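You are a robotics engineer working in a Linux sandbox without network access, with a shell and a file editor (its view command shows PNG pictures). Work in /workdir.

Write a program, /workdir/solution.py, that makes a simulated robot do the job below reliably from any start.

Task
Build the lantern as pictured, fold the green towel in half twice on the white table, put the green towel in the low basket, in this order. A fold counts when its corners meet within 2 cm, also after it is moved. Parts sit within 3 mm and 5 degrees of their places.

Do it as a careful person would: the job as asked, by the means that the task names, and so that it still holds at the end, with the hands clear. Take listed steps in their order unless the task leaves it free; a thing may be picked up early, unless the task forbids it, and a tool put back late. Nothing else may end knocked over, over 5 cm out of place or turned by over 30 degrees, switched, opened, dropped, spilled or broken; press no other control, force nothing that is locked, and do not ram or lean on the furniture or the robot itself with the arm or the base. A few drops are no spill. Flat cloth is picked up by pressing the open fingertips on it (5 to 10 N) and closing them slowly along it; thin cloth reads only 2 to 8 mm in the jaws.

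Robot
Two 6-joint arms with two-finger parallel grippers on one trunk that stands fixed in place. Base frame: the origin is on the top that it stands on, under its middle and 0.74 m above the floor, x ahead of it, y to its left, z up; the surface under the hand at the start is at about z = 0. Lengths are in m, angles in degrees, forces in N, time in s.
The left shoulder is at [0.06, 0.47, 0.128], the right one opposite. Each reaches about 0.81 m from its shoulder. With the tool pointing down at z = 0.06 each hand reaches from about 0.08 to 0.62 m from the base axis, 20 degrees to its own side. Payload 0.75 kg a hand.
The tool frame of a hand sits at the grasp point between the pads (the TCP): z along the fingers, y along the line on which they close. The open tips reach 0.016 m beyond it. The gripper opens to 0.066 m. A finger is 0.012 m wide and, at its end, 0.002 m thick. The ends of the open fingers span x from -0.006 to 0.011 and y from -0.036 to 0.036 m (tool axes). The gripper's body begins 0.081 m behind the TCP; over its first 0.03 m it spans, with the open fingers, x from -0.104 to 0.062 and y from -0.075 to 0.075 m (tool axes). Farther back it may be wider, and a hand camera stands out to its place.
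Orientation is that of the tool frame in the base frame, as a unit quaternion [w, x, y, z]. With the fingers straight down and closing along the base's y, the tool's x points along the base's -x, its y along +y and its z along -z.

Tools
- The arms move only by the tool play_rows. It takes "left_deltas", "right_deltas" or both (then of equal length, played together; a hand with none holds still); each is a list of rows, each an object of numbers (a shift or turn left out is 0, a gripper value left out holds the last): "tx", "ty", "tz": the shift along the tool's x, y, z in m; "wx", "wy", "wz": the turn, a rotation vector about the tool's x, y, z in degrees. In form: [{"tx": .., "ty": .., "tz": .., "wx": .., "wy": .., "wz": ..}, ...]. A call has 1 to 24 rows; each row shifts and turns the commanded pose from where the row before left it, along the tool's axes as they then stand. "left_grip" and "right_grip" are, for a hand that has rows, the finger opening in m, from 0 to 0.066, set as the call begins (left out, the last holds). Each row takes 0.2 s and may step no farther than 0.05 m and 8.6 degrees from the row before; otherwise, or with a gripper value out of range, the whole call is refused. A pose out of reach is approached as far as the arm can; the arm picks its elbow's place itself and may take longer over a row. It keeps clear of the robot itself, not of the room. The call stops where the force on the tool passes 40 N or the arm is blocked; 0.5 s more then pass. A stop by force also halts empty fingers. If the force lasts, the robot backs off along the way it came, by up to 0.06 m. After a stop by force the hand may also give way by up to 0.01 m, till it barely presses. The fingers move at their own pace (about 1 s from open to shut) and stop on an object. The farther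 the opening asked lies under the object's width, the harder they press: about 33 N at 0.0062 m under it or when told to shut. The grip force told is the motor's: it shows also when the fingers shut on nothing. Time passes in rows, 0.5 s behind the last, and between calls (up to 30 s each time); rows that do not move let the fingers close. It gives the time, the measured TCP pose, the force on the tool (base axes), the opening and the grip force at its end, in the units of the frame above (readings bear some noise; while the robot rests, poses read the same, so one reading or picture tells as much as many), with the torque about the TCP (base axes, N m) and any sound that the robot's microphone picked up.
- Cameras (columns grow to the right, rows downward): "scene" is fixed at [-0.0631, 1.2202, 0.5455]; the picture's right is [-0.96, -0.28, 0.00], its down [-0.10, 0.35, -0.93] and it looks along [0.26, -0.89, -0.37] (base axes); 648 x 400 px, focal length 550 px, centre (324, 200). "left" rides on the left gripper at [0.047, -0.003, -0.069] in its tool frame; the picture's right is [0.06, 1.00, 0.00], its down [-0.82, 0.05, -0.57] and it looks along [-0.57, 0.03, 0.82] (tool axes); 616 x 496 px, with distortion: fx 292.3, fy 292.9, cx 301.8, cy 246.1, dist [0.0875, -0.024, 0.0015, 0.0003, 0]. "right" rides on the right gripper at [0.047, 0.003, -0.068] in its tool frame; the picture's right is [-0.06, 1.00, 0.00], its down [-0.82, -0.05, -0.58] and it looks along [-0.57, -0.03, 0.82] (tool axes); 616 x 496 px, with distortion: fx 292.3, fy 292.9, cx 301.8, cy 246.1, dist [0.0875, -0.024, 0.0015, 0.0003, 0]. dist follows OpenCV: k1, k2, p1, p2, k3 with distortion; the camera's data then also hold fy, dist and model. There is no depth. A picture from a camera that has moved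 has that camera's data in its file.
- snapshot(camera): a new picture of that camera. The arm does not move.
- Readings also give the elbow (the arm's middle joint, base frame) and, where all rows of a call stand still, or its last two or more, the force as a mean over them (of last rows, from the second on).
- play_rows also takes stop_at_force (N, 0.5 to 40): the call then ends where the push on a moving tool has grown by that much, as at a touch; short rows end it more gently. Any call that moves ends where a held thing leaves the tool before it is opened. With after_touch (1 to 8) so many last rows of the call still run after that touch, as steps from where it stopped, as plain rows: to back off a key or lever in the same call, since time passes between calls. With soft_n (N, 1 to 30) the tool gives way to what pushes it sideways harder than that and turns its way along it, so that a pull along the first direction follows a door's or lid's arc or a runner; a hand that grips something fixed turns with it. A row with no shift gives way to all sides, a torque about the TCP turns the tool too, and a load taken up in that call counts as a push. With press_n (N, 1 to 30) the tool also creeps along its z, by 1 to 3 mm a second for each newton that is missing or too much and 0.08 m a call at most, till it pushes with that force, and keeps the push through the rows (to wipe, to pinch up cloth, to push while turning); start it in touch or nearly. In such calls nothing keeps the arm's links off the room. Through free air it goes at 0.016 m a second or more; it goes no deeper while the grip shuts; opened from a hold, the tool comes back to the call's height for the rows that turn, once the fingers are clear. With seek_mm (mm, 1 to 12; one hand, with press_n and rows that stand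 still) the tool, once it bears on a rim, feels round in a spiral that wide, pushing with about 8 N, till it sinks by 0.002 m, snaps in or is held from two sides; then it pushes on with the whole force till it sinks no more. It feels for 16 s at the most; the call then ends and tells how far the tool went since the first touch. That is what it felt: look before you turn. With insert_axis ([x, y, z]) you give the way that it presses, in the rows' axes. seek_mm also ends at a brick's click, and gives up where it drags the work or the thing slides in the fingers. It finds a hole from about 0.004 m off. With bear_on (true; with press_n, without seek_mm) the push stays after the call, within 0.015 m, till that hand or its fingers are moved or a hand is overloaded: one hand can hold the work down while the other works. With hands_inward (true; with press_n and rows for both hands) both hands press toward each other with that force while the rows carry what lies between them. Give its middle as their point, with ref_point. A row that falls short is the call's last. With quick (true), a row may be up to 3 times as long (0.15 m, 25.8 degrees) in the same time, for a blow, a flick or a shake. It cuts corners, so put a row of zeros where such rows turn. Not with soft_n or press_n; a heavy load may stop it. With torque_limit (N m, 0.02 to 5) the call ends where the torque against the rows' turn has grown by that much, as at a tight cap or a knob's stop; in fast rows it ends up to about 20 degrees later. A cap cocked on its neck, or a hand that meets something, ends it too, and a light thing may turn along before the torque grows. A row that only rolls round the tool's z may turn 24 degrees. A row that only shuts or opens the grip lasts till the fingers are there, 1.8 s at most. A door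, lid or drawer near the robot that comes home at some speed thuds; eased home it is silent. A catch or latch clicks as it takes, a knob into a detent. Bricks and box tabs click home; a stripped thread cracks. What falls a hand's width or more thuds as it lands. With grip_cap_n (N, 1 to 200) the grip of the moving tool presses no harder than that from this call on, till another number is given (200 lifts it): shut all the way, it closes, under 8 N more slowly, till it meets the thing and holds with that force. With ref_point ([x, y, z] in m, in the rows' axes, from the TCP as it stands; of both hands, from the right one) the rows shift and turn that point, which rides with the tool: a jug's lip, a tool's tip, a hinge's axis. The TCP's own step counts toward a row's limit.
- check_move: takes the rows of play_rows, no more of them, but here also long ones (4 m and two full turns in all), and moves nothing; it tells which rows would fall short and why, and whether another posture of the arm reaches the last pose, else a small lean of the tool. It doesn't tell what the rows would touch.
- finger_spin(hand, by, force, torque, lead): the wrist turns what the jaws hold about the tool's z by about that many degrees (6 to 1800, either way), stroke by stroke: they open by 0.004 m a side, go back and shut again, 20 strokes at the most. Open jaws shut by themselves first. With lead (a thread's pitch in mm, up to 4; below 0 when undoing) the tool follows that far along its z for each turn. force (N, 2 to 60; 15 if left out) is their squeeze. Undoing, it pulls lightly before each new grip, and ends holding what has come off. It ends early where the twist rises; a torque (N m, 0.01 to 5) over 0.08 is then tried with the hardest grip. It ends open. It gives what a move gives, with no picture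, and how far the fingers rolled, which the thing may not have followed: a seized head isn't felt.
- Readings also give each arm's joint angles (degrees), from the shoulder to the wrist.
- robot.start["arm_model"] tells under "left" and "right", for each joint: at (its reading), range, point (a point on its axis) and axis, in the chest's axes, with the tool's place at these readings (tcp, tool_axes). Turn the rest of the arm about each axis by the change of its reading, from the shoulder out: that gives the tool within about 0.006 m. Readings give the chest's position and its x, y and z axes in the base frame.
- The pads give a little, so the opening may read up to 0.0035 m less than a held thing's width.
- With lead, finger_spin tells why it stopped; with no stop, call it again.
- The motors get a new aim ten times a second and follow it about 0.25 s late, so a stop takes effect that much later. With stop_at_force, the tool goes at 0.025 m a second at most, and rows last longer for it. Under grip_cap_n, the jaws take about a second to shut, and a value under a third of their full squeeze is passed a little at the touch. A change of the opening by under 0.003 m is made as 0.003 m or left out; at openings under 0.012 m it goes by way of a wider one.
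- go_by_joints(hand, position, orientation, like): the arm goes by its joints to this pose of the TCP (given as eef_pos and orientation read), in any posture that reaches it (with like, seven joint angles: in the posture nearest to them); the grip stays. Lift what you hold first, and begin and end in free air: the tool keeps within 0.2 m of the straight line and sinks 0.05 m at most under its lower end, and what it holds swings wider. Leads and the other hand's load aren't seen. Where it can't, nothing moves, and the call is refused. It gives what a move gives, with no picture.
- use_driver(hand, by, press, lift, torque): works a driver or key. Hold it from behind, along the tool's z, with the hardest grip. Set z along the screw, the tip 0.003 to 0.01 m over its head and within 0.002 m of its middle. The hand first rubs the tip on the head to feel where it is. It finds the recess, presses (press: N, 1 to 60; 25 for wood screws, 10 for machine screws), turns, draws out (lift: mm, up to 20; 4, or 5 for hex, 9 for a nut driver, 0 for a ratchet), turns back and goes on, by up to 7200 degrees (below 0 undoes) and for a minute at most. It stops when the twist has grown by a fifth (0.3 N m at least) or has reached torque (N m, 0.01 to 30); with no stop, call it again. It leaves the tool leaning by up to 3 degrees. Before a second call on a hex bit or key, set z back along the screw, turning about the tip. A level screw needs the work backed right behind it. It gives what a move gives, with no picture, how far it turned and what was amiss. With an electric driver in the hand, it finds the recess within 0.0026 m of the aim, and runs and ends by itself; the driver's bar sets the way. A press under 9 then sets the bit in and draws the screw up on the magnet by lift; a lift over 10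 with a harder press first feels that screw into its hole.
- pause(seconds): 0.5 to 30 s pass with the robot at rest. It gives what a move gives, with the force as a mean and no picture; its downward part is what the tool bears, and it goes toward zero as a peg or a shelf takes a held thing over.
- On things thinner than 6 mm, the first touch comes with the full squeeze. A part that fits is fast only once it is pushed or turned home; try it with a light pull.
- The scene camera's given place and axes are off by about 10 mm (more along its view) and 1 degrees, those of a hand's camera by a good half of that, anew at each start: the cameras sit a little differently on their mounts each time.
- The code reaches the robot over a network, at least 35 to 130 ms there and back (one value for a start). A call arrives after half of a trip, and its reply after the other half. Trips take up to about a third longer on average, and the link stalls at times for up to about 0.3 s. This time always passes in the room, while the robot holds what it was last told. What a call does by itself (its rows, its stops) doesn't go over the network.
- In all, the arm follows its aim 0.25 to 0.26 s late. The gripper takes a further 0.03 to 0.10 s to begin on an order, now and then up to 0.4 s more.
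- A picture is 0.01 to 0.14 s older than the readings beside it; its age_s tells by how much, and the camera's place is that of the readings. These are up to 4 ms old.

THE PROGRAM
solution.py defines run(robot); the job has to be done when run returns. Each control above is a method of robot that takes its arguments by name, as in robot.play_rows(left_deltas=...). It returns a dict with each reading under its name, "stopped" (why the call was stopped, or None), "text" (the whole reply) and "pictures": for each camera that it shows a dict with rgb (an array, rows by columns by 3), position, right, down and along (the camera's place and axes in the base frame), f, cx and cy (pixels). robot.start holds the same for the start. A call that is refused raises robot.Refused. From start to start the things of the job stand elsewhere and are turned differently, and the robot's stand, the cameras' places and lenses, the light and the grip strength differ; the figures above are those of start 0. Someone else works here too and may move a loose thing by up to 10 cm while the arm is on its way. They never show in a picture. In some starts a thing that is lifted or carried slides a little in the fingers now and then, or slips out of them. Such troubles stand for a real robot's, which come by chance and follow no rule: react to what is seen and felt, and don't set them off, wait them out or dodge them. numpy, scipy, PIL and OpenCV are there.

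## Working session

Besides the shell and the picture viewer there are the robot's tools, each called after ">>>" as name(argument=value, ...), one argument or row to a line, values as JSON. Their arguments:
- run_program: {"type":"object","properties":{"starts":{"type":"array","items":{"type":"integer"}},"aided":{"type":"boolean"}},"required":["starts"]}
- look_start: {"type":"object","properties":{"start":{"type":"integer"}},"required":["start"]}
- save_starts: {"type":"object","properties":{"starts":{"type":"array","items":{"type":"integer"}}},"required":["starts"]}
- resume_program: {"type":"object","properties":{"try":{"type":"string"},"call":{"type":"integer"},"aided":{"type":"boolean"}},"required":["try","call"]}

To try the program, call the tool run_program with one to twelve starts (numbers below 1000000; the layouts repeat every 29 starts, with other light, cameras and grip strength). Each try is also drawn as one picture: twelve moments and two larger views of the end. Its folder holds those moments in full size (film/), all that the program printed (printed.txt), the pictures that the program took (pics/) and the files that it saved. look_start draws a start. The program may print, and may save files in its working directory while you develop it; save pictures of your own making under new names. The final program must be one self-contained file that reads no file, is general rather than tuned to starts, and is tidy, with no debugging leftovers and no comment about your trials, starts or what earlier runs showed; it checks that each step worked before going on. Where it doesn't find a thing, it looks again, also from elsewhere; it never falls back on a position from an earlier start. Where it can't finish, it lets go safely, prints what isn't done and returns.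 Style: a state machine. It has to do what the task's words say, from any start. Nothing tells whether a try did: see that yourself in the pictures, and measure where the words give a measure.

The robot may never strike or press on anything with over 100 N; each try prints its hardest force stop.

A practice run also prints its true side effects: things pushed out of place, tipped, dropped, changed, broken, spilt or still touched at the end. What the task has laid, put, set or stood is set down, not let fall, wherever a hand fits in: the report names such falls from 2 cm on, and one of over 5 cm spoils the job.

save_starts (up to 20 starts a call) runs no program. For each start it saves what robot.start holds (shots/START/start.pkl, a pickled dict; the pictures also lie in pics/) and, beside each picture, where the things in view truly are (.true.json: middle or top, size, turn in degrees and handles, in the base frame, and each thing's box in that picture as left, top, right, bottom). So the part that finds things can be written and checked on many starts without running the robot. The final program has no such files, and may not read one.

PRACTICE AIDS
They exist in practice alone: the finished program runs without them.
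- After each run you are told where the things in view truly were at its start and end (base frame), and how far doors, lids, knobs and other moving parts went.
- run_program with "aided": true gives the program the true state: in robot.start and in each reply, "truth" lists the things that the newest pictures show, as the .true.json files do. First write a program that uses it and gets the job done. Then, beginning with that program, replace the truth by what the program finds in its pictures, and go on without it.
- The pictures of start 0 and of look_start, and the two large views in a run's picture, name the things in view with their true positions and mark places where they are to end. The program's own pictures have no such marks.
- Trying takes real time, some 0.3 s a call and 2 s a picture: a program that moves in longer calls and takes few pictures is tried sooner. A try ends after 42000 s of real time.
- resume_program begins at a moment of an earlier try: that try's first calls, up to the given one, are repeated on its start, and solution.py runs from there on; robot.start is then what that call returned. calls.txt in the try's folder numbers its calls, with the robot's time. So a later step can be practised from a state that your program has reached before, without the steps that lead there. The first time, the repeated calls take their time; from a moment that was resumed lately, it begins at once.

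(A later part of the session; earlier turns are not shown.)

>>> run_program(
  starts=[266,267,268,269,270,271,272,273,274,275,276,277],
  aided=true,
)

```text
start 266: the program ran to its end; ended at 707 s after 413 calls; force stops 0; side effects: none; picture: runs/151_start266/film.png
truly, at the start (base frame, m): lantern foot middle [0.223, 0.239, 0.015], turned 168.0 degrees; lantern cup middle [0.195, 0.448, 0.007], turned 112.0 degrees; lantern tealight middle [0.483, 0.372, 0.009], turned -81.0 degrees; lantern glass middle [0.462, 0.284, 0.035], turned 114.0 degrees; lantern band middle [0.557, 0.319, 0.008], turned -179.0 degrees; lantern crown middle [0.346, 0.543, 0.013], turned 6.0 degrees; green towel middle [0.371, -0.012, 0.004], its own corners [[0.238, -0.246, 0.003], [0.378, -0.121, 0.008], [0.489, 0.23, 0.003], [0.402, 0.047, 0.008]], 81% lying open; white table top [0.35, 0.0, 0.0], turned -90.0 degrees; low basket top [0.384, -0.358, 0.004], turned -89.0 degrees; leaflet middle [0.64, -0.022, 0.133], turned -95.0 degrees; low basket middle [0.384, -0.358, 0.034], turned -89.0 degrees; laundry powder box middle [0.7, 0.35, 0.118], turned -90.0 degrees
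truly, at the end (base frame, m): lantern foot middle [0.463, 0.516, 0.015], turned 130.0 degrees; lantern glass middle [0.463, 0.516, 0.059], turned 96.0 degrees; lantern band middle [0.463, 0.517, 0.032], turned 85.0 degrees; lantern crown middle [0.464, 0.516, 0.1], turned -101.0 degrees; green towel middle [0.385, -0.351, 0.02], its own corners [[0.283, -0.289, 0.007], [0.272, -0.296, 0.007], [0.267, -0.293, 0.015], [0.275, -0.288, 0.022]], 27% lying open; white table top [0.35, 0.0, 0.0], turned -90.0 degrees; low basket top [0.384, -0.358, 0.004], turned -89.0 degrees; low basket middle [0.384, -0.358, 0.034], turned -89.0 degrees; parts bin middle [0.395, -0.56, 0.063], turned -90.0 degrees; lid middle [0.7, -0.35, 0.249], turned -90.0 degrees; fabric softener middle [0.7, -0.35, 0.132], turned -90.0 degrees; laundry powder box middle [0.7, 0.35, 0.118], turned -90.0 degrees
Done.

start 267: the program ran to its end; ended at 674 s after 416 calls; force stops 0; side effects: none; picture: runs/151_start267/film.png
truly, at the start (base frame, m): lantern foot middle [0.349, 0.245, 0.015], turned 161.0 degrees; lantern cup middle [0.264, 0.349, 0.007], turned 180.0 degrees; lantern tealight middle [0.23, 0.44, 0.009], turned -58.0 degrees; lantern glass middle [0.45, 0.496, 0.035], turned 28.0 degrees; lantern band middle [0.503, 0.371, 0.008], turned 5.0 degrees; lantern crown middle [0.37, 0.379, 0.013], turned -78.0 degrees; green towel middle [0.371, -0.062, 0.004], its own corners [[0.237, -0.296, 0.003], [0.378, -0.171, 0.008], [0.489, 0.18, 0.003], [0.402, -0.003, 0.008]], 81% lying open; white table top [0.35, -0.05, 0.0], turned -90.0 degrees; low basket top [0.432, -0.413, 0.004], turned -90.0 degrees; leaflet middle [0.635, -0.053, 0.133], turned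 -92.0 degrees; low basket middle [0.432, -0.413, 0.034], turned -90.0 degrees; laundry powder box middle [0.7, 0.3, 0.118], turned -90.0 degrees
truly, at the end (base frame, m): lantern foot middle [0.327, 0.491, 0.015], turned -156.0 degrees; lantern glass middle [0.326, 0.492, 0.059], turned 88.0 degrees; lantern band middle [0.327, 0.492, 0.032], turned 1.0 degrees; lantern crown middle [0.326, 0.492, 0.1], turned -47.0 degrees; green towel middle [0.427, -0.408, 0.016], its own corners [[0.316, -0.338, 0.007], [0.31, -0.339, 0.013], [0.316, -0.342, 0.022], [0.321, -0.35, 0.027]], 26% lying open; white table top [0.35, -0.05, 0.0], turned -90.0 degrees; low basket top [0.432, -0.413, 0.004], turned -90.0 degrees; low basket middle [0.432, -0.413, 0.034], turned -90.0 degrees; parts bin middle [0.395, -0.61, 0.063], turned -90.0 degrees; lid middle [0.7, -0.4, 0.249], turned -90.0 degrees; parts bin middle [0.65, 0.51, 0.063], turned -90.0 degrees; fabric softener middle [0.7, -0.4, 0.132], turned -90.0 degrees; laundry powder box middle [0.7, 0.3, 0.118], turned -90.0 degrees
truly, parts that move: washing machine start button slides from 0 (shut) to 2 (open) mm: -0 at the start, -0 to -0 on the way, -0 at the end
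Done.

start 268: the program ran to its end; ended at 641 s after 407 calls; force stops 0; side effects: none; picture: runs/151_start268/film.png
truly, at the start (base frame, m): lantern foot middle [0.139, 0.131, 0.015], turned 148.0 degrees; lantern cup middle [0.267, 0.408, 0.007], turned -86.0 degrees; lantern tealight middle [0.35, 0.235, 0.009], turned -60.0 degrees; lantern glass middle [0.539, 0.198, 0.035], turned 155.0 degrees; lantern band middle [0.445, 0.315, 0.008], turned 156.0 degrees; green towel middle [0.371, -0.112, 0.004], its own corners [[0.238, -0.346, 0.003], [0.378, -0.221, 0.008], [0.489, 0.13, 0.003], [0.402, -0.053, 0.008]], 81% lying open; white table top [0.35, -0.1, 0.0], turned -90.0 degrees; low basket top [0.408, -0.45, 0.004], turned -89.0 degrees; leaflet middle [0.653, -0.1, 0.133], turned -87.0 degrees; low basket middle [0.408, -0.45, 0.034], turned -89.0 degrees; laundry powder box middle [0.7, 0.25, 0.118], turned -90.0 degrees
truly, at the end (base frame, m): lantern foot middle [0.379, 0.418, 0.015], turned -143.0 degrees; lantern glass middle [0.38, 0.418, 0.059], turned -174.0 degrees; lantern band middle [0.38, 0.418, 0.032], turned 169.0 degrees; lantern crown middle [0.38, 0.419, 0.1], turned 126.0 degrees; green towel middle [0.399, -0.447, 0.017], its own corners [[0.298, -0.366, 0.007], [0.29, -0.377, 0.012], [0.294, -0.373, 0.022], [0.298, -0.376, 0.028]], 26% lying open; white table top [0.35, -0.1, 0.0], turned -90.0 degrees; low basket top [0.408, -0.45, 0.004], turned -89.0 degrees; low basket middle [0.408, -0.45, 0.034], turned -89.0 degrees; parts bin middle [0.395, -0.66, 0.063], turned -90.0 degrees; lid middle [0.7, -0.45, 0.249], turned -90.0 degrees; parts bin middle [0.65, 0.46, 0.063], turned -90.0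 degrees; fabric softener middle [0.7, -0.45, 0.132], turned -90.0 degrees
truly, parts that move: washing machine start button slides from 0 (shut) to 2 (open) mm: -0 at the start, -0 to -0 on the way, -0 at the end
Done.

start 269: the program ran to its end; ended at 767 s after 507 calls; force stops 0; side effects: none; picture: runs/151_start269/film.png
truly, at the start (base frame, m): lantern foot middle [0.117, 0.14, 0.015], turned 4.0 degrees; lantern cup middle [0.349, 0.216, 0.007], turned -60.0 degrees; lantern tealight middle [0.499, 0.31, 0.009], turned -14.0 degrees; lantern glass middle [0.501, 0.219, 0.035], turned 113.0 degrees; lantern band middle [0.291, 0.386, 0.008], turned 102.0 degrees; lantern crown middle [0.021, 0.237, 0.013], turned -83.0 degrees; green towel middle [0.343, -0.126, 0.004], its own corners [[0.21, -0.36, 0.003], [0.351, -0.235, 0.008], [0.461, 0.116, 0.003], [0.374, -0.067, 0.008]], 81% lying open; white table top [0.35, -0.1, 0.0], turned -90.0 degrees; low basket top [0.459, -0.453, 0.004], turned -87.0 degrees; leaflet middle [0.638, -0.085, 0.133], turned -92.0 degrees; laundry powder box middle [0.7, 0.25, 0.118], turned -90.0 degrees; parts bin middle [0.65, 0.46, 0.063], turned -90.0 degrees; low basket middle [0.459, -0.453, 0.034], turned -87.0 degrees
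truly, at the end (base frame, m): lantern foot middle [0.404, 0.433, 0.015], turned 80.0 degrees; lantern glass middle [0.404, 0.434, 0.059], turned 138.0 degrees; lantern band middle [0.404, 0.433, 0.032], turned 115.0 degrees; lantern crown middle [0.404, 0.434, 0.1], turned 11.0 degrees; green towel middle [0.43, -0.44, 0.016], its own corners [[0.319, -0.391, 0.007], [0.315, -0.397, 0.011], [0.299, -0.398, 0.007], [0.311, -0.382, 0.022]], 28% lying open; white table top [0.35, -0.1, 0.0], turned -90.0 degrees; low basket top [0.457, -0.452, 0.004], turned -87.0 degrees; low basket middle [0.457, -0.452, 0.034], turned -87.0 degrees; parts bin middle [0.395, -0.66, 0.063], turned -90.0 degrees; lid middle [0.7, -0.45, 0.249], turned -90.0 degrees; parts bin middle [0.65, 0.46, 0.063], turned -90.0 degrees; fabric softener middle [0.7, -0.45, 0.132], turned -90.0 degrees
truly, parts that move: washing machine start button slides from 0 (shut) to 2 (open) mm: -0 at the start, -0 to -0 on the way, -0 at the end
pick_part: the fingers have missed the band
Done.

start 270: the program ran to its end; ended at 750 s after 452 calls; force stops 0; side effects: none; picture: runs/151_start270/film.png
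truly, at the start (base frame, m): lantern foot middle [0.141, 0.184, 0.015], turned -78.0 degrees; lantern cup middle [0.386, 0.445, 0.007], turned -2.0 degrees; lantern tealight middle [0.081, 0.289, 0.009], turned 32.0 degrees; lantern glass middle [0.552, 0.216, 0.035], turned -13.0 degrees; lantern band middle [0.272, 0.33, 0.008], turned -167.0 degrees; lantern crown middle [0.343, 0.22, 0.013], turned 152.0 degrees; green towel middle [0.371, -0.112, 0.004], its own corners [[0.238, -0.346, 0.003], [0.378, -0.221, 0.008], [0.489, 0.13, 0.003], [0.402, -0.053, 0.008]], 81% lying open; white table top [0.35, -0.1, 0.0], turned -90.0 degrees; low basket top [0.389, -0.456, 0.004], turned -91.0 degrees; leaflet middle [0.656, -0.124, 0.133], turned -90.0 degrees; laundry powder box middle [0.7, 0.25, 0.118], turned -90.0 degrees
truly, at the end (base frame, m): lantern foot middle [0.271, 0.451, 0.015], turned -10.0 degrees; lantern glass middle [0.272, 0.451, 0.059], turned 30.0 degrees; lantern band middle [0.272, 0.45, 0.032], turned -131.0 degrees; lantern crown middle [0.272, 0.451, 0.1], turned -173.0 degrees; green towel middle [0.389, -0.445, 0.019], its own corners [[0.298, -0.371, 0.007], [0.287, -0.367, 0.011], [0.285, -0.374, 0.017], [0.29, -0.372, 0.023]], 25% lying open; white table top [0.35, -0.1, 0.0], turned -90.0 degrees; low basket top [0.389, -0.456, 0.004], turned -91.0 degrees; low basket middle [0.389, -0.456, 0.034], turned -91.0 degrees; parts bin middle [0.395, -0.66, 0.063], turned -90.0 degrees; lid middle [0.7, -0.45, 0.249], turned -90.0 degrees; parts bin middle [0.65, 0.46, 0.063], turned -90.0 degrees; fabric softener middle [0.7, -0.45, 0.132], turned -90.0 degrees
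truly, parts that move: washing machine start button slides from 0 (shut) to 2 (open) mm: -0 at the start, -0 to -0 on the way, -0 at the end
pick_part: the fingers have missed the band
Done.

start 271: the program ran to its end; ended at 368 s after 199 calls; force stops 0; side effects: none; picture: runs/151_start271/film.png
truly, at the start (base frame, m): lantern foot middle [0.25, 0.448, 0.015], turned -96.0 degrees; lantern tealight middle [0.347, 0.594, 0.009], turned -167.0 degrees; lantern glass middle [0.366, 0.498, 0.035], turned 93.0 degrees; lantern band middle [0.582, 0.505, 0.008], turned 28.0 degrees; lantern crown middle [0.404, 0.37, 0.013], turned 5.0 degrees; green towel middle [0.371, 0.088, 0.004], its own corners [[0.237, -0.146, 0.003], [0.378, -0.021, 0.008], [0.489, 0.33, 0.003], [0.402, 0.147, 0.008]], 81% lying open; white table top [0.35, 0.1, 0.0], turned -90.0 degrees; low basket top [0.366, -0.256, 0.004], turned -89.0 degrees; parts bin middle [0.395, -0.46, 0.063], turned -90.0 degrees; low basket middle [0.366, -0.256, 0.034], turned -89.0 degrees; parts bin middle [0.65, -0.46, 0.063], turned -90.0 degrees; lid middle [0.7, -0.25, 0.249], turned -90.0 degrees; fabric softener middle [0.7, -0.25, 0.132], turned -90.0 degrees; laundry powder box middle [0.7, 0.45, 0.118], turned -90.0 degrees
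truly, at the end (base frame, m): lantern foot middle [0.208, 0.636, 0.015], turned 16.0 degrees; lantern glass middle [0.209, 0.637, 0.059], turned 175.0 degrees; lantern band middle [0.582, 0.505, 0.008], turned 28.0 degrees; lantern crown middle [0.404, 0.37, 0.013], turned 5.0 degrees; green towel middle [0.371, 0.088, 0.004], its own corners [[0.237, -0.146, 0.003], [0.378, -0.021, 0.008], [0.489, 0.33, 0.003], [0.402, 0.147, 0.008]], 81% lying open; white table top [0.35, 0.1, 0.0], turned -90.0 degrees; low basket top [0.366, -0.256, 0.004], turned -89.0 degrees; laundry powder box middle [0.7, 0.45, 0.118], turned -90.0 degrees; low basket middle [0.366, -0.256, 0.034], turned -89.0 degrees; parts bin middle [0.65, 0.66, 0.063], turned -90.0 degrees; parts bin middle [0.395, -0.46, 0.063], turned -90.0 degrees
truly, parts that move: washing machine start button slides from 0 (shut) to 2 (open) mm: -0 at the start, -0 to -0 on the way, -0 at the end; washing machine power button slides from 0 (shut) to 2 (open) mm: -0 at the start, -0 to -0 on the way, -0 at the end
place_foot: the foot has been moved
pick_part: the band has been moved
pick_part: the band has been moved
pick_part: the band has been moved
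pick_part: the band has been moved
pick_part: the band has been moved
pick_part: the band has been moved
pick_part: the band has been moved
pick_part: the band has been moved
pick_part: the band has been moved

start 272: the program ran to its end; ended at 682 s after 414 calls; force stops 0; side effects: none; picture: runs/151_start272/film.png
truly, at the start (base frame, m): lantern foot middle [0.187, 0.151, 0.015], turned 120.0 degrees; lantern cup middle [0.524, 0.125, 0.007], turned -84.0 degrees; lantern tealight middle [0.304, 0.174, 0.009], turned 174.0 degrees; lantern glass middle [0.411, 0.269, 0.035], turned -107.0 degrees; lantern band middle [0.347, 0.455, 0.008], turned 5.0 degrees; lantern crown middle [0.53, 0.238, 0.013], turned -146.0 degrees; green towel middle [0.371, -0.112, 0.004], its own corners [[0.237, -0.346, 0.003], [0.378, -0.221, 0.008], [0.489, 0.13, 0.003], [0.402, -0.053, 0.008]], 81% lying open; white table top [0.35, -0.1, 0.0], turned -90.0 degrees; leaflet middle [0.661, -0.132, 0.133], turned -91.0 degrees; laundry powder box middle [0.7, 0.25, 0.118], turned -90.0 degrees; low basket middle [0.377, -0.463, 0.034], turned -90.0 degrees; parts bin middle [0.65, 0.46, 0.063], turned -90.0 degrees
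truly, at the end (base frame, m): lantern foot middle [0.243, 0.388, 0.015], turned 165.0 degrees; lantern glass middle [0.243, 0.389, 0.059], turned -90.0 degrees; lantern band middle [0.244, 0.389, 0.032], turned -21.0 degrees; lantern crown middle [0.244, 0.389, 0.1], turned -159.0 degrees; green towel middle [0.38, -0.451, 0.017], its own corners [[0.272, -0.392, 0.007], [0.265, -0.387, 0.013], [0.27, -0.384, 0.021], [0.278, -0.377, 0.023]], 26% lying open; white table top [0.35, -0.1, 0.0], turned -90.0 degrees; low basket top [0.377, -0.463, 0.004], turned -90.0 degrees; low basket middle [0.377, -0.463, 0.034], turned -90.0 degrees; parts bin middle [0.395, -0.66, 0.063], turned -90.0 degrees; parts bin middle [0.65, 0.46, 0.063], turned -90.0 degrees; fabric softener middle [0.7, -0.45, 0.132], turned -90.0 degrees
truly, parts that move: washing machine start button slides from 0 (shut) to 2 (open) mm: -0 at the start, -0 to -0 on the way, -0 at the end
pick_part: the fingers have missed the band
pick_part: stopped in row 5 (left hand): the held thing left the tool
Done.

start 273: the program ran to its end; ended at 799 s after 481 calls; force stops 0; side effects: none; picture: runs/151_start273/film.png
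truly, at the start (base frame, m): lantern foot middle [0.16, 0.131, 0.015], turned -118.0 degrees; lantern cup middle [0.277, 0.189, 0.007], turned 27.0 degrees; lantern tealight middle [0.507, 0.171, 0.009], turned -15.0 degrees; lantern glass middle [0.342, 0.339, 0.035], turned 134.0 degrees; lantern band middle [0.543, 0.304, 0.008], turned -126.0 degrees; lantern crown middle [0.166, 0.352, 0.013], turned 25.0 degrees; green towel middle [0.328, -0.108, 0.004], its own corners [[0.206, -0.348, 0.003], [0.341, -0.216, 0.008], [0.435, 0.139, 0.003], [0.357, -0.047, 0.008]], 81% lying open; white table top [0.35, -0.1, 0.0], turned -90.0 degrees; low basket top [0.364, -0.454, 0.004], turned -88.0 degrees; leaflet middle [0.644, -0.091, 0.133], turned -88.0 degrees; low basket middle [0.364, -0.454, 0.034], turned -88.0 degrees; laundry powder box middle [0.7, 0.25, 0.118], turned -90.0 degrees
truly, at the end (base frame, m): lantern foot middle [0.413, 0.438, 0.015], turned -49.0 degrees; lantern glass middle [0.415, 0.438, 0.059], turned 153.0 degrees; lantern band middle [0.414, 0.439, 0.032], turned -76.0 degrees; lantern crown middle [0.415, 0.439, 0.1], turned 67.0 degrees; green towel middle [0.356, -0.448, 0.016], its own corners [[0.245, -0.386, 0.007], [0.235, -0.387, 0.012], [0.246, -0.382, 0.019], [0.253, -0.383, 0.025]], 28% lying open; white table top [0.35, -0.1, 0.0], turned -90.0 degrees; low basket top [0.364, -0.454, 0.004], turned -88.0 degrees; low basket middle [0.364, -0.454, 0.034], turned -88.0 degrees; parts bin middle [0.395, -0.66, 0.063], turned -90.0 degrees; lid middle [0.7, -0.45, 0.249], turned -90.0 degrees; parts bin middle [0.65, 0.46, 0.063], turned -90.0 degrees; fabric softener middle [0.7, -0.45, 0.132], turned -90.0 degrees
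truly, parts that move: washing machine start button slides from 0 (shut) to 2 (open) mm: -0 at the start, -0 to -0 on the way, -0 at the end
place_foot: stopped in row 5 (left hand): the held thing left the tool
pick_part: the fingers have missed the band
pick_part: the fingers have missed the band
pick_part: the fingers have missed the band
pick_part: the fingers have missed the band
Done.

start 274: the program ran to its end; ended at 748 s after 463 calls; force stops 0; side effects: none; picture: runs/151_start274/film.png
truly, at the start (base frame, m): lantern foot middle [0.315, 0.181, 0.015], turned -98.0 degrees; lantern cup middle [0.3, 0.396, 0.007], turned 127.0 degrees; lantern tealight middle [0.38, 0.299, 0.009], turned 3.0 degrees; lantern glass middle [0.47, 0.228, 0.035], turned -88.0 degrees; lantern band middle [0.474, 0.323, 0.008], turned -30.0 degrees; lantern crown middle [0.202, 0.253, 0.013], turned -41.0 degrees; green towel middle [0.387, -0.113, 0.004], its own corners [[0.253, -0.347, 0.003], [0.394, -0.222, 0.008], [0.505, 0.129, 0.003], [0.418, -0.054, 0.008]], 81% lying open; white table top [0.35, -0.1, 0.0], turned -90.0 degrees; low basket top [0.399, -0.453, 0.004], turned -90.0 degrees; leaflet middle [0.648, -0.105, 0.133], turned -93.0 degrees; low basket middle [0.399, -0.453, 0.034], turned -90.0 degrees; laundry powder box middle [0.7, 0.25, 0.118], turned -90.0 degrees
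truly, at the end (base frame, m): lantern foot middle [0.408, 0.427, 0.015], turned -58.0 degrees; green towel middle [0.4, -0.442, 0.018], its own corners [[0.302, -0.366, 0.007], [0.29, -0.377, 0.01], [0.296, -0.371, 0.019], [0.3, -0.369, 0.024]], 26% lying open; white table top [0.35, -0.1, 0.0], turned -90.0 degrees; low basket top [0.399, -0.453, 0.004], turned -90.0 degrees; low basket middle [0.399, -0.453, 0.034], turned -90.0 degrees; parts bin middle [0.395, -0.66, 0.063], turned -90.0 degrees; lid middle [0.7, -0.45, 0.249], turned -90.0 degrees; parts bin middle [0.65, 0.46, 0.063], turned -90.0 degrees; fabric softener middle [0.7, -0.45, 0.132], turned -90.0 degrees
truly, parts that move: washing machine start button slides from 0 (shut) to 2 (open) mm: -0 at the start, -0 to -0 on the way, -0 at the end
pick_part: the cup has been moved
pick_part: stopped in row 2 (left hand): the held thing left the tool
Done.

start 275: the program ran to its end; ended at 388 s after 226 calls; force stops 0; side effects: lantern band is still touched; picture: runs/151_start275/film.png
truly, at the start (base frame, m): lantern foot middle [0.416, 0.208, 0.015], turned -89.0 degrees; lantern cup middle [0.208, 0.188, 0.007], turned -88.0 degrees; lantern tealight middle [0.214, 0.04, 0.009], turned 145.0 degrees; lantern glass middle [0.154, 0.304, 0.035], turned 5.0 degrees; lantern band middle [0.316, 0.342, 0.008], turned 150.0 degrees; lantern crown middle [0.524, 0.315, 0.013], turned 101.0 degrees; green towel middle [0.388, -0.112, 0.004], its own corners [[0.251, -0.344, 0.003], [0.394, -0.221, 0.008], [0.51, 0.128, 0.003], [0.42, -0.054, 0.008]], 81% lying open; white table top [0.35, -0.1, 0.0], turned -90.0 degrees; leaflet middle [0.654, -0.117, 0.133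], turned -86.0 degrees; low basket middle [0.405, -0.469, 0.034], turned -91.0 degrees; laundry powder box middle [0.7, 0.25, 0.118], turned -90.0 degrees
truly, at the end (base frame, m): lantern foot middle [0.398, 0.438, 0.015], turned -57.0 degrees; lantern glass middle [0.399, 0.438, 0.059], turned 61.0 degrees; lantern band middle [0.42, 0.281, 0.008], turned 162.0 degrees; lantern crown middle [0.524, 0.315, 0.013], turned 101.0 degrees; green towel middle [0.388, -0.112, 0.004], its own corners [[0.251, -0.344, 0.003], [0.394, -0.221, 0.008], [0.51, 0.128, 0.003], [0.42, -0.054, 0.008]], 81% lying open; white table top [0.35, -0.1, 0.0], turned -90.0 degrees; low basket top [0.405, -0.469, 0.004], turned -91.0 degrees; parts bin middle [0.65, 0.46, 0.063], turned -90.0 degrees; laundry powder box middle [0.7, 0.25, 0.118], turned -90.0 degrees; low basket middle [0.405, -0.469, 0.034], turned -91.0 degrees; parts bin middle [0.395, -0.66, 0.063], turned -90.0 degrees
truly, parts that move: washing machine start button slides from 0 (shut) to 2 (open) mm: -0 at the start, -0 to -0 on the way, -0 at the end
pick_part: the fingers have missed the band
pick_part: the fingers have missed the band
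pick_part: the fingers have missed the band
pick_part: the fingers have missed the band
pick_part: the fingers have missed the band
pick_part: the fingers have missed the band
pick_part: the fingers have missed the band
pick_part: the fingers have missed the band
pick_part: the fingers have missed the band

start 276: the program ran to its end; ended at 884 s after 557 calls; force stops 0; side effects: none; picture: runs/151_start276/film.png
truly, at the start (base frame, m): lantern foot middle [0.107, 0.121, 0.015], turned 91.0 degrees; lantern cup middle [0.212, 0.229, 0.007], turned 178.0 degrees; lantern tealight middle [0.297, 0.203, 0.009], turned 147.0 degrees; lantern glass middle [0.401, 0.209, 0.035], turned 47.0 degrees; lantern band middle [0.45, 0.375, 0.008], turned 133.0 degrees; lantern crown middle [0.33, 0.401, 0.013], turned 67.0 degrees; green towel middle [0.371, -0.112, 0.004], its own corners [[0.238, -0.346, 0.003], [0.378, -0.221, 0.008], [0.489, 0.13, 0.003], [0.402, -0.053, 0.008]], 81% lying open; white table top [0.35, -0.1, 0.0], turned -90.0 degrees; low basket top [0.41, -0.461, 0.004], turned -89.0 degrees; leaflet middle [0.629, -0.094, 0.133], turned -90.0 degrees; low basket middle [0.41, -0.461, 0.034], turned -89.0 degrees; laundry powder box middle [0.7, 0.25, 0.118], turned -90.0 degrees
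truly, at the end (base frame, m): lantern foot middle [0.408, 0.481, 0.015], turned 85.0 degrees; lantern glass middle [0.407, 0.481, 0.059], turned 26.0 degrees; lantern band middle [0.408, 0.481, 0.032], turned 98.0 degrees; lantern crown middle [0.407, 0.481, 0.1], turned -26.0 degrees; green towel middle [0.403, -0.447, 0.017], its own corners [[0.292, -0.381, 0.007], [0.283, -0.389, 0.009], [0.29, -0.392, 0.019], [0.297, -0.385, 0.027]], 26% lying open; white table top [0.35, -0.1, 0.0], turned -90.0 degrees; low basket top [0.41, -0.461, 0.004], turned -89.0 degrees; low basket middle [0.41, -0.461, 0.034], turned -89.0 degrees; parts bin middle [0.395, -0.66, 0.063], turned -90.0 degrees; lid middle [0.7, -0.45, 0.249], turned -90.0 degrees; washing machine start button middle [0.213, 0.745, 0.021], slid to -0.0 (shut 0.0, open 0.002); parts bin middle [0.65, 0.46, 0.063], turned -90.0 degrees; fabric softener middle [0.7, -0.45, 0.132], turned -90.0 degrees
truly, parts that move: washing machine start button slides from 0 (shut) to 2 (open) mm: -0 at the start, -0 to -0 on the way, -0 at the end
fit_part: the tealight does not go in
Done.

start 277: the program ran to its end; ended at 752 s after 482 calls; force stops 0; side effects: none; picture: runs/151_start277/film.png
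truly, at the start (base frame, m): lantern foot middle [0.123, 0.089, 0.015], turned 93.0 degrees; lantern cup middle [0.277, 0.417, 0.007], turned -162.0 degrees; lantern tealight middle [0.242, 0.202, 0.009], turned -162.0 degrees; lantern glass middle [0.5, 0.201, 0.035], turned -82.0 degrees; lantern band middle [0.317, 0.298, 0.008], turned 112.0 degrees; lantern crown middle [0.159, 0.291, 0.013], turned -77.0 degrees; green towel middle [0.371, -0.112, 0.004], its own corners [[0.237, -0.346, 0.003], [0.378, -0.221, 0.008], [0.489, 0.13, 0.003], [0.402, -0.053, 0.008]], 81% lying open; white table top [0.35, -0.1, 0.0], turned -90.0 degrees; low basket top [0.363, -0.461, 0.004], turned -87.0 degrees; leaflet middle [0.627, -0.117, 0.133], turned -91.0 degrees; low basket middle [0.363, -0.461, 0.034], turned -87.0 degrees; laundry powder box middle [0.7, 0.25, 0.118], turned -90.0 degrees; fabric softener middle [0.7, -0.45, 0.132], turned -90.0 degrees
truly, at the end (base frame, m): lantern foot middle [0.39, 0.413, 0.015], turned 163.0 degrees; lantern glass middle [0.39, 0.414, 0.059], turned -66.0 degrees; lantern band middle [0.391, 0.414, 0.032], turned 138.0 degrees; lantern crown middle [0.391, 0.413, 0.1], turned -25.0 degrees; green towel middle [0.361, -0.449, 0.016], its own corners [[0.245, -0.396, 0.007], [0.238, -0.403, 0.008], [0.239, -0.401, 0.017], [0.244, -0.394, 0.024]], 26% lying open; white table top [0.35, -0.1, 0.0], turned -90.0 degrees; low basket top [0.363, -0.461, 0.004], turned -87.0 degrees; low basket middle [0.363, -0.461, 0.034], turned -87.0 degrees; parts bin middle [0.395, -0.66, 0.063], turned -90.0 degrees; parts bin middle [0.65, 0.46, 0.063], turned -90.0 degrees; fabric softener middle [0.7, -0.45, 0.132], turned -90.0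 degrees
check_part: the tealight does not sit in its place
pick_part: the glass has been moved
Done.
```

```bash
cd /workdir && python3 dev/tb.py 151
```

```text
266 F2 p11,14,9 l0,-3,-2 M14 | L5 |pick w10.8 |
      BASKET p7,4,-1 l-11,-16,-8 M16 | L10
267 F2 p13,10,0 l3,6,16 M18 |tug L14 F9 p13,11,6 l3,5,14 M15 | L5 |pick w9.9 |
      BASKET p7,0,-9 l0,3,11 M19 |tug L15 F8 r21 p6,0,-5 l1,4,12 M15 | L11
268 F2 p13,7,-4 l13,8,14 M18 |tug L18 F9 p13,7,3 l13,8,14 M18 | L10 |pick w10.4 |
      BASKET p7,3,-6 l10,6,9 M13 |tug L16 F11 r15 p8,4,0 l11,7,10 M13 | L7
269 pick !the fingers have missed the band |F2 p9,26,10 l-1,2,-3 M26 |sl p9,26,11 l0,3,-3 M26 |tug L19 F9 p9,26,12 l-1,3,-5 M26 |tug L17 F7 p8,23,13 l-1,5,-3 M23 |tug L13 F8 p8,23,15 l0,4,-4 M23 | L11 |pick w10.5 |
      BASKET p5,21,7 l2,4,-7 M21 |tug L20 F7 r33 p4,20,7 l3,5,-9 M20 |tug L18 F8 r24 p3,18,7 l6,5,-8 M18 |tug L14 F6 r16 p4,20,8 l5,6,-9 M20 |tug L15 F7 r3 p4,20,8 l6,7,-9 M21
270 pick !the fingers have missed the band |F2 p12,4,-3 l-3,-2,-2 M15 |tug L15 F7 p12,6,1 l-2,-2,-2 M12 |tug L12 F8 p12,7,4 l-1,-1,-1 M12 | L7 |pick w10.1 |
      BASKET p11,13,8 l-4,3,1 M13 | L7
271 plac !the foot has been moved |pick !the band has been moved |pick !the band has been moved |pick !the band has been moved |pick !the band has been moved |pick !the band has been moved |pick !the band has been moved |pick !the band has been moved |pick !the band has been moved |pick !the band has been moved
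272 pick !the fingers have missed the band |pick !stopped in row 5 (left hand): the held thi |F2 p13,10,1 l-4,-8,-10 M13 |sl p14,12,3 l-2,-6,-10 M14 | L9 |pick w9.2 |
      BASKET p7,2,-6 l-5,-8,-15 M16 | L11
273 plac !stopped in row 5 (left hand): the held thi |pick !the fingers have missed the band |pick !the fingers have missed the band |pick !the fingers have missed the band |pick !the fingers have missed the band |F2 p10,3,-4 l0,-3,-2 M14 |tug L17 F5 p10,5,2 l-1,-4,-2 M10 | L10 |pick w10.8 |
      BASKET p10,-1,-8 l1,-4,-3 M18 | L11
274 pick !the cup has been moved |pick !stopped in row 2 (left hand): the held thi |F2 p13,1,-5 l5,-2,-1 M18 |tug L18 F8 p13,1,-1 l6,-4,-2 M16 |tug L17 F6 p13,1,0 l7,-3,-1 M15 |tug L16 F9 p12,1,0 l9,-3,-1 M16 |tug L14 F10 p11,2,-11 l11,-2,1 M24 |pick w10.1 |
      BASKET p12,6,2 l11,5,3 M16 | L11
275 pick !the fingers have missed the band |pick !the fingers have missed the band |pick !the fingers have missed the band |pick !the fingers have missed the band |pick !the fingers have missed the band |pick !the fingers have missed the band |pick !the fingers have missed the band |pick !the fingers have missed the band |pick !the fingers have missed the band
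276 fit_ !the tealight does not go in |F2 p11,-2,-15 l2,7,2 M26 |tug L29 F10 p11,-2,-8 l3,7,3 M19 |tug L22 F11 p11,-1,-7 l3,6,3 M18 |tug L18 F8 p11,-2,-8 l4,5,2 M19 |tug L20 F10 p11,-12,-16 l6,11,8 M27 |pick w10.6 |
      BASKET p10,2,-8 l7,11,4 M18 |tug L24 F8 r17 p10,2,-2 l7,12,4 M12 |tug L17 F12 r17 p9,-14,-20 l8,16,9 M29 | L4
277 chec !the tealight does not sit in its place |pick !the glass has been moved |F2 p10,14,-2 l1,-1,1 M16 |sl p10,14,-2 l2,0,0 M16 |tug L20 F7 p10,15,2 l2,-1,-1 M15 |tug L15 F5 p10,16,8 l2,0,-1 M16 | L10 |pick w10.9 |
      BASKET p8,6,-4 l5,3,-3 M14 |tug L15 F10 r30 p7,6,1 l7,5,-2 M10 | L8
```

```bash
cd /workdir && sed -n 1,22p src/50_lantern.py; sed -n 40,330p src/50_lantern.py
```

```text
# ---------------------------------------------------------------- building the lantern

SEAT = {FOOT: 0.0, CUP: 0.024, TEALIGHT: 0.0287, GLASS: 0.024, BAND: 0.024, CROWN: 0.088}    # above the table
MOUTH = {FOOT: 0.0, CUP: 0.030, TEALIGHT: 0.038, GLASS: 0.030, BAND: 0.094, CROWN: 0.094}   # where it enters
# Where the fingertips take each part: how far ahead of them its axis is, their height on it and its width there.
# The band is wider than the jaws open, so it is taken by a chord.
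GRIP = {FOOT: (0.0, 0.025, 0.055), CUP: (0.0, 0.008, 0.045), TEALIGHT: (0.0, 0.010, 0.038),
        GLASS: (0.0, 0.050, 0.062), BAND: (0.019, 0.003, 0.065), CROWN: (0.0, 0.008, 0.064)}
BAND_SQUEEZE = 0.0626                                      # a harder grip would shoot it out of the jaws
CLEAR_HEIGHT = 0.135

# Looks over the left arm's side of the table: bearing, reach, height, yaw from the bearing, lean.
SURVEY = [(-35, 0.33, 0.23, 0, 15), (-65, 0.33, 0.23, 0, 10), (-75, 0.17, 0.22, -15, -3), (-35, 0.16, 0.22, 0, -3),
          (5, 0.17, 0.22, 10, -3), (0, 0.33, 0.23, 0, 15), (-5, 0.36, 0.21, -75, 10), (-25, 0.44, 0.20, -110, 5),
          (-55, 0.42, 0.20, 80, 10), (-65, 0.30, 0.19, 60, 20)]
SURVEY_AGAIN = [(-45, 0.42, 0.2, 20, 10), (-20, 0.42, 0.2, 0, 10), (5, 0.42, 0.2, 10, 10), (25, 0.28, 0.22, 0, 5),
                (-15, 0.25, 0.2, 30, 0), (-55, 0.24, 0.2, -30, 0), (-70, 0.38, 0.2, -50, 5), (-80, 0.26, 0.2, -45, 5),
                (-40, 0.30, 0.2, 150, 0), (-60, 0.44, 0.2, 0, 5)]


def is_lying(part):
    return part.tilt() > 45


class Lantern:
    """The left arm's work: it finds the parts and fits them together one by one."""

    def __init__(self, rig):
        self.rig, self.arm = rig, rig.left
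        self.places = {}                   # where each loose part, and the foot, stands
        self.fitted = []                   # parts that sit on the foot
        self.views, self.ground = [], None
        self.held = None                   # pose of the part in the hand, tool frame
        self.taken_at = None               # the hand's pose when it took that part
        self.width, self.lean, self.tries = 0.0, 0.0, 0
        self.tilt = np.eye(3)              # of the part in turn, if it lies askew or on its side
        self.stood_at = None               # where that part last stood upright on the table
        self.foot_lost = self.part_lost = False

    def stack(self, foot=None):
        foot = self.places[FOOT] if foot is None else foot
        return {shape: Pose(foot + UP * SEAT[shape]) for shape in [FOOT] + self.fitted}

    def standing(self, but=None):
        things = {**{shape: Pose(place) for shape, place in self.places.items()}, **self.stack()}
        return {shape: pose for shape, pose in things.items() if shape is not but}

    def look_around(self, stations):
        views = []
        for bearing, reach, height, yaw, lean in stations:
            place = at_height(self.arm.shoulder + direction(bearing) * reach, height)
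            self.arm.travel(Pose(place, hand_axes(bearing + yaw, lean)), CLEAR_HEIGHT, OPEN)
            views.append(self.arm.look())
        return views

    def sightings_in(self, views, slack):
        for view in views:
            view.place()
        found = [sight(view, shape, Pose(place), self.standing(but=shape), slack, least=0.72)
                 for view in views for shape, place in self.places.items()]
        return [s for s in found if s and s.extent > 0.4 and colour_fits(s)]

    def survey(self):
        """Finds all parts and calibrates the left arm on them."""
        views = self.look_around(SURVEY)
        self.arm.get_to_know_camera(views)
        for slack, stations in ((0.06, []), (0.015, []), (0.015, SURVEY_AGAIN)):
            views += self.look_around(stations)
            for view in views:
                view.place()
            sightings = agreed([s for view in views for s in spot_parts(view, PARTS, slack)], 1.2 * slack)
            if len(sightings) < 6:
                raise Trouble("hardly any of the lantern's parts are in sight")
            self.places = calibrate([self.arm], sightings, {})
            if slack < 0.05 and len(self.places) == len(PARTS):
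                self.views = views
                return
        raise Trouble("some of the lantern's parts are not in sight")

    def calibrate_other_arm(self, arm):
        """The right arm looks at the same parts, so that both arms agree on where things are."""
        nearest = sorted(self.places.values(), key=lambda place: place[1])
        views = []
        for i, (bearing, reach, height, twist) in enumerate([(55, 0.33, 0.25, 0), (70, 0.45, 0.17, -35), (62, 0.56, 0.24, 35),
                                                             (50, 0.52, 0.27, -30), (72, 0.55, 0.16, 30), (65, 0.42, 0.30, 0),
                                                             (72, 0.37, 0.17, 30)]):
            place = at_height(arm.shoulder + direction(bearing) * reach, height)
            pose = arm.viewpoint(place, nearest[i % 3], twist)
            if arm.reaches(pose):
                arm.go(pose, OPEN)
                views.append(arm.look())
        arm.get_to_know_camera(views)
        for view in views:
            view.place()
        sightings = [s for view in views for s in spot_parts(view, PARTS, 0.08)]
        sightings = [s for s in sightings if length(s.pose.p - self.places[s.shape]) < 0.11]
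        if len(sightings) < 3:
            raise Trouble("the right hand does not see the lantern's parts")
        calibrate([arm], sightings, self.places)
        sightings = self.sightings_in(self.views + views, 0.01)
        self.places.update(calibrate([self.arm, arm], sightings, {}))
        for view in self.views:
            view.place()
        self.ground = Ground(self.views, self.places, self.arm.shoulder)

    def gripping(self, shape, part, yaw, lean):
        """The hand's pose when it holds a part that has this pose; yaw and lean count as if the part stood upright."""
        ahead, height, _ = GRIP[shape]
        height += 0.004 * np.sin(np.radians(abs(lean)))
        return part.shifted(-UP * 0.007 * is_lying(part)) * tips_at(UP * height - direction(yaw) * ahead, hand_axes(yaw, lean))

    def opening_for(self, shape):
        return min(OPEN, GRIP[shape][2] + 0.012)

    def rated_ways(self, shape, part, yaws, leans, headroom=0.06):
        """The yaws and leans at which the hand can take a part that has this pose, rated by their ease and the room round it."""
        posts = [(*pose.p[:2], other.radius, pose.p[2] + other.height) for other, pose in self.standing(but=shape).items()
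                 if length((pose.p - part.p)[:2]) > 0.015]
        base = self.arm.shoulder[:2]
        posts = np.array(posts + [(*base, 0.11, 0.012), (*base, 0.06, 0.2), (0, 0, 0.05, 0.5)])
        hull, bearing = hand_hull(self.opening_for(shape)), self.arm.bearing(part.p)
        ways = []
        for lean in leans:
            for yaw in yaws:
                pose = self.gripping(shape, part, yaw, lean)
                joints = [self.arm.joints_for(p, margin=5) for p in (pose, pose.shifted(UP * headroom))]
                if all(q is not None and q[2] > 36 for q in joints):
                    points = pose.outward(hull)
                    room = min(clearance(points, posts), 0.02) + min(self.ground.chart.lookup(self.ground.room, points).min(), 0.01)
                    awkward = 0.7 * abs(lean + 10) if shape is BAND else (0.5 if lean < 0 else 0.2) * abs(lean)
                    ways.append((room / MM - awkward - 0.04 * abs(wrapped(yaw - bearing)), yaw, lean))
        return ways

    def best_way(self, shape, part, leans, headroom=0.06):
        widest = 160 if shape is BAND else 130
        yaws = self.arm.bearing(part.p) + np.arange(-widest, widest, 10) + 3.7 * self.tries % 10
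        ways = self.rated_ways(shape, part, yaws, leans, headroom)
        if not ways:
            raise Trouble(f"the {shape.name} is out of reach")
        return max(ways)[1:]

    def way_to_lying(self, shape, part):
        """The end of a lying part that is to be its foot, and the yaw and lean that let the hand stand it up."""
        ways = []
        for end in (part, Pose(part.outward(UP * shape.height), tipped(-part.R[:, 2]))):
            for side, lean in np.ndindex(2, 4):
                yaw, lean = heading(end.R[:, 2]) + 180 * side, (40 + 5 * lean) * (1 - 2 * side)
                if self.rated_ways(shape, Pose(self.stood_at), self.arm.bearing(self.stood_at) + np.arange(-120, 121, 20), [lean]):
                    remote = length(end.p - self.stood_at) / 0.008         # a thing topples away from where it stood
                    ways += [(merit - remote, *way, end) for merit, *way in self.rated_ways(shape, end, [yaw], [lean])]
        if not ways:
            raise Trouble(f"the {shape.name} lies out of reach")
        return max(ways, key=lambda way: way[0])[1:]

    def find_foot(self, view, slack, in_hand=None):
        """Sights the foot under the parts that sit on it; a large slack searches the table round about."""
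        def others(foot):
            things = {**self.standing(), **self.stack(foot), **(in_hand or {})}
            return {shape: pose for shape, pose in things.items() if shape is not FOOT}

        place = self.places[FOOT]
        if slack > 0.02:
            place = search_table(view, FOOT, Pose(place), others(place), slack).p
        found = sight(view, FOOT, Pose(place), others(place), min(slack, 0.012), least=0.75)
        if found and found.extent > 0.2 and abs(found.pose.p[2]) < 0.006:
            self.places[FOOT], self.foot_lost = found.pose.p, False
            note("foot", found.pose.p / MM, found)
            return True
        return False

    def find_loose(self, view, shape):
        """Searches the table round the part's last place, away from the other parts."""
        others = self.standing(but=shape)
        found = sight(view, shape, search_table(view, shape, Pose(self.places[shape]), {}, 0.12), others, 0.006, least=0.55)
        if not found or found.extent < 0.5 or abs(found.pose.p[2]) > shape.doubt or not colour_fits(found):
            return False
        if any(length((found.at_level(0) - pose.p)[:2]) < 0.8 * (shape.radius + other.radius) for other, pose in others.items()):
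            return False
        self.places[shape] = found.at_level(0)
        return True

    def look_for(self, shape):
        """Looks for a part that is not where it was: from near by, then from all over."""
        arm, was = self.arm, self.places[shape]
        stations = sorted(SURVEY + SURVEY_AGAIN, key=lambda s: length(
            (arm.shoulder + direction(s[0]) * s[1] + direction(s[0] + s[3]) * 0.08 - was)[:2]))
        self.tilt, self.part_lost = np.eye(3), False
        for station in stations:
            view, = self.look_around([station])
            found = [s for s in spot_parts(view, PARTS, max(0.012, shape.doubt)) if s.shape is shape]
            if found:
                self.places[shape] = found[0].at_level(0)
            if self.find_foot(view, 0.12) if shape is FOOT else found or self.find_loose(view, shape):
                return
            lying = shape is GLASS and spot_lying(view, shape)
            if lying:
                self.places[shape], self.tilt = lying.p, lying.R
                note("lying", lying.p / MM, heading(lying.R[:, 2]))
                return
        self.part_lost = True
        raise Trouble(f"the {shape.name} is not in sight")

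    def carry(self, shape, goal):
        """Takes the held part to a pose: round the other things rather than over them, and no higher than it takes."""
        arm, things, hull = self.arm, self.standing(but=shape), hand_hull(self.arm.opening)
        start, end = (at_height((pose * self.held).p, 0) for pose in (arm.target, goal))
        ways = []
        for aside in (0.0, 0.04, -0.04, 0.08, -0.08, 0.12, -0.12):
            bend = np.cross(UP, unit(end - start)) * aside
            way = np.vstack([np.linspace(start, (start + end) / 2 + bend, 10), np.linspace((start + end) / 2 + bend, end, 10)])
            gaps = {other: np.linalg.norm(way[:, :2] - pose.p[:2], axis=1).min() for other, pose in things.items()}
            height = max([0.02] + [things[other].p[2] + other.height for other in things if gaps[other] < 0.17]) + 0.022 + GRIP[shape][1]
            free = min([0.01] + [gaps[other] - other.radius - shape.radius for other in self.places if other not in (shape, FOOT)])
            poses = [arm.target.toward(goal, share).shifted(bend * (1 - abs(2 * share - 1))) for share in (0.25, 0.5, 0.75)]
            room = min(0.025, *(self.ground.chart.lookup(self.ground.room, pose.outward(hull)).min() for pose in poses))
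            middle = arm.above(poses[1], height)
            if not aside or arm.reaches(middle):
                ways.append((free + room - 0.15 * abs(aside), height, [middle] if aside else []))
        _, height, stops = max(ways, key=lambda way: way[0])
        for pose in stops + [goal]:
            arm.travel(pose, height)

    def site(self):
        """Where to build: a spot with room round it, in easy reach and well away from the towel."""
        spots = self.ground.chart.points().reshape(-1, 3)
        reach = np.linalg.norm(spots[:, :2] - self.arm.shoulder[:2], axis=1)
        gaps = np.min([np.linalg.norm(spots - place, axis=1) - shape.radius
                       for shape, place in self.places.items() if shape is not FOOT], axis=0) - FOOT.radius
        room = self.ground.room.ravel()
        merit = (2 * np.minimum(gaps, 0.045) + np.minimum(spots[:, 1] - self.ground.towel_side, 0.29) + np.minimum(room, 0.12)
                 - 0.3 * np.maximum(np.abs(reach - 0.32) - 0.05, 0))
        staying = np.linalg.norm(spots - self.places[FOOT], axis=1) < 0.005
        usable = (gaps > 0.015) & (room > 0.07) & (self.ground.bare_room.ravel() > 0.03) & (0.2 < reach) & (reach < 0.45)
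        return spots[np.where(staying, merit + 0.015, np.where(usable, merit, -1)).argmax()]

    def pick(self, shape):
        arm, part = self.arm, Pose(self.places[shape], self.tilt)
        level, askew = part.p[2] if part.p[2] > 0.01 else 0.0, part.tilt() > 1
        self.tries += 1
        if is_lying(part):
            yaw, self.lean, part = self.way_to_lying(shape, part)
            over = UP * (shape.radius + 0.015)
        else:
            yaw, self.lean = self.best_way(shape, part, range(-20, 36, 5))
            over = part.R[:, 2] * (shape.height - GRIP[shape][1] + 0.004)
        back = -direction(yaw) * (0.005 if shape is BAND else 0.0)       # the band is nudged into the jaws
        lookout = self.gripping(shape, part.shifted(over), yaw, self.lean) * Pose([0.012, 0, -0.045])
        arm.travel(lookout, CLEAR_HEIGHT, self.opening_for(shape))
        for slack in (0.012, 0.003):
            found = sight(arm.look(), shape, part, self.standing(but=shape), slack, lean=4 if askew else 0.3, least=0.55)
            if not found:
                self.look_for(shape)
                raise Trouble(f"the {shape.name} has been moved")
            ray = found.pose.p - found.view.camera.p
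            place = found.pose.p + ray * (np.clip(found.pose.p[2], level - 0.002, level + 0.004) - found.pose.p[2]) / ray[2]
            part = Pose(place, tipped(found.pose.R[:, 2] * [1, 1, not is_lying(part)]) if askew else part.R)
            hover = self.gripping(shape, part.shifted(over + back), yaw, self.lean)
            note("pick", shape.name, yaw, self.lean, place / MM, found)
            for attempt in range(6):
                miss = (hover.outward(TIPS) - arm.tips) @ about_z(yaw)
                if length(miss) < 0.002 and abs(miss[1]) < max(0.0005, (self.opening_for(shape) - GRIP[shape][2]) / 5):
                    break
                arm.play(arm.ease_down(hover, 0.005))
                if slack > 0.01:
                    break
        self.places[shape], self.tilt = place, part.R
        self.stood_at = self.stood_at if level else place
        grip = self.gripping(shape, part, yaw, self.lean)
        arm.move(grip.shifted(back), grip.shifted(-1.4 * back), step=0.003, free=False)
        for attempt in range(3):
            high = arm.tips[2] - grip.outward(TIPS)[2]
            if abs(high) < 0.001:
                break
            if high > 0.005:
                raise Trouble(f"a finger has come down on the {shape.name}")
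            arm.move(arm.target.shifted(-UP * high), step=0.001, free=False)
        if shape is BAND:
            place = self.places[BAND] = at_height(arm.tips + direction(yaw) * GRIP[BAND][0], place[2])
        arm.hold_still(5, grip=BAND_SQUEEZE if shape is BAND else 0)
        self.held, self.taken_at, self.width = arm.pose.inverse() * Pose(place, part.R), arm.target, arm.opening
        note("gripped", arm.opening / MM, (arm.pose.p - arm.target.p) / MM, arm.force)
        if abs(arm.opening - GRIP[shape][2]) > (0.0008 if shape is BAND else 0.005):
            raise Trouble(f"the fingers have missed the {shape.name}")
        arm.move(arm.target.shifted(unit(over) * 0.04), step=0.01)
        self.measure_held(shape, arm.look(), 0.005, 4 if askew else 1.5)

    def is_holding(self):
        least = BAND_SQUEEZE + 0.0006 if self.width > BAND_SQUEEZE + 0.0015 else max(0.03, self.width - 0.003)
        return self.held is not None and least < self.arm.opening < self.width + 0.002

    def measure_held(self, shape, view, slack=0.004, lean=1.5):
        found = sight(view, shape, view.tool * self.held, self.standing(but=shape), slack, lean, least=0.5)
        if not found or not self.is_holding():
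            raise Trouble(f"the {shape.name} is not held as it should be")
        self.held = view.tool.inverse() * found.pose
        note("held", self.held.p / MM, found.pose.R[:2, 2] * 57.3, found, self.arm.opening / MM)

    def measure_seat(self, shape, view, slack):
        """The lantern's axis at table level, from the outlines of the foot and the glass; None if neither shows."""
        in_hand = {shape: view.tool * self.held}
        seen = self.find_foot(view, slack, in_hand)
        found = [self.places[FOOT]] if seen else []
        foot, things = self.places[FOOT], {**self.standing(), **in_hand}
        glass = GLASS in self.fitted and sight(view, GLASS, things.pop(GLASS), things, least=0.6)
        if glass and glass.extent > 0.2:
            ray = glass.pose.outward(UP * GLASS.height) - view.camera.p
            rim = view.camera.p + ray * (foot[2] + SEAT[GLASS] + GLASS.height - view.camera.p[2]) / ray[2]
            note("glass", rim / MM, glass)
            if length((rim - foot)[:2]) < 0.004:
                found.append(at_height(rim, foot[2]))
        return np.mean(found, axis=0) if found else None
```

```bash
cd /workdir && for s in 271 275; do grep -v -e '^#' runs/151_start$s/notes.txt | tail -32 | head -20 | cut -c1-170; echo; done; grep misfit runs/151*/notes.txt | awk -F: '{print substr($1,15,3),$2}' | awk 'NR%3==0'
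```

```text
peck [ 0.1  0.5 -4.7] [0.9 0.3 3. ]
down [-0.1 -0.1 -0.2] [-2.8 -2.3 17.2] 60.9
== check_part call 120 real 221
foot [208.5 636.6  -0.4] [1.00 0.37]
after [ 2.5 -1.1 -1.3] 2.6 [0.88 0.83]
== pick_part call 121 real 221
TROUBLE the band has been moved
== put_back call 127 real 232
== pick_part call 130 real 236
TROUBLE the band has been moved
== put_back call 136 real 246
== pick_part call 139 real 249
TROUBLE the band has been moved
== put_back call 145 real 258
== pick_part call 148 real 261
TROUBLE the band has been moved
== put_back call 154 real 271
== pick_part call 157 real 274
TROUBLE the band has been moved
== put_back call 163 real 284

TROUBLE the fingers have missed the band
== put_back call 175 real 306
== pick_part call 178 real 310
pick band -24.9 -10 [358.4 309.9  -0.8] [0.90 0.90]
pick band -24.9 -10 [358.5 309.5  -0.7] [0.86 0.85]
gripped 64.2 [ 1.2 -0.6  0.8] [-1.8  1.3  1.6]
TROUBLE the fingers have missed the band
== put_back call 187 real 324
== pick_part call 190 real 328
pick band -31.2 -10 [367.9 305.6  -0.4] [0.90 0.90]
pick band -31.2 -10 [367.5 305.3  -0.8] [0.83 0.82]
gripped 61.2 [ 0.1 -1.   0.3] [-4.2  1.2 -0.2]
TROUBLE the fingers have missed the band
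== put_back call 198 real 340
== pick_part call 201 real 344
pick band -27.6 -10 [379.5 297.5  -0.7] [0.91 0.91]
pick band -27.6 -10 [379.5 297.5  -0.9] [0.87 0.87]
gripped 61.9 [ 1.9 -0.1  0. ] [-1.6  1.6 -0.6]
TROUBLE the fingers have missed the band
== put_back call 208 real 354

266 misfit left [-5.  6.] [-4.1  7.1]
267 misfit left [15. 15.] [14.9 10.1]
268 misfit left [ 4. 16.] [ 2.1 15.9]
269 misfit left [-4. 21.] [-1.  5.]
270 misfit left [-1. 15.] [-2.1 15.1]
272 misfit left [-3. 15.] [-9.3 16.4]
273 misfit left [ 0. 15.] [-2.1 14.1]
274 misfit left [-2. 17.] [-6.2 17.2]
276 misfit left [ 0. 24.] [-6.1 19.1]
277 misfit left [ 1. 25.] [-2.1 15.1]
```

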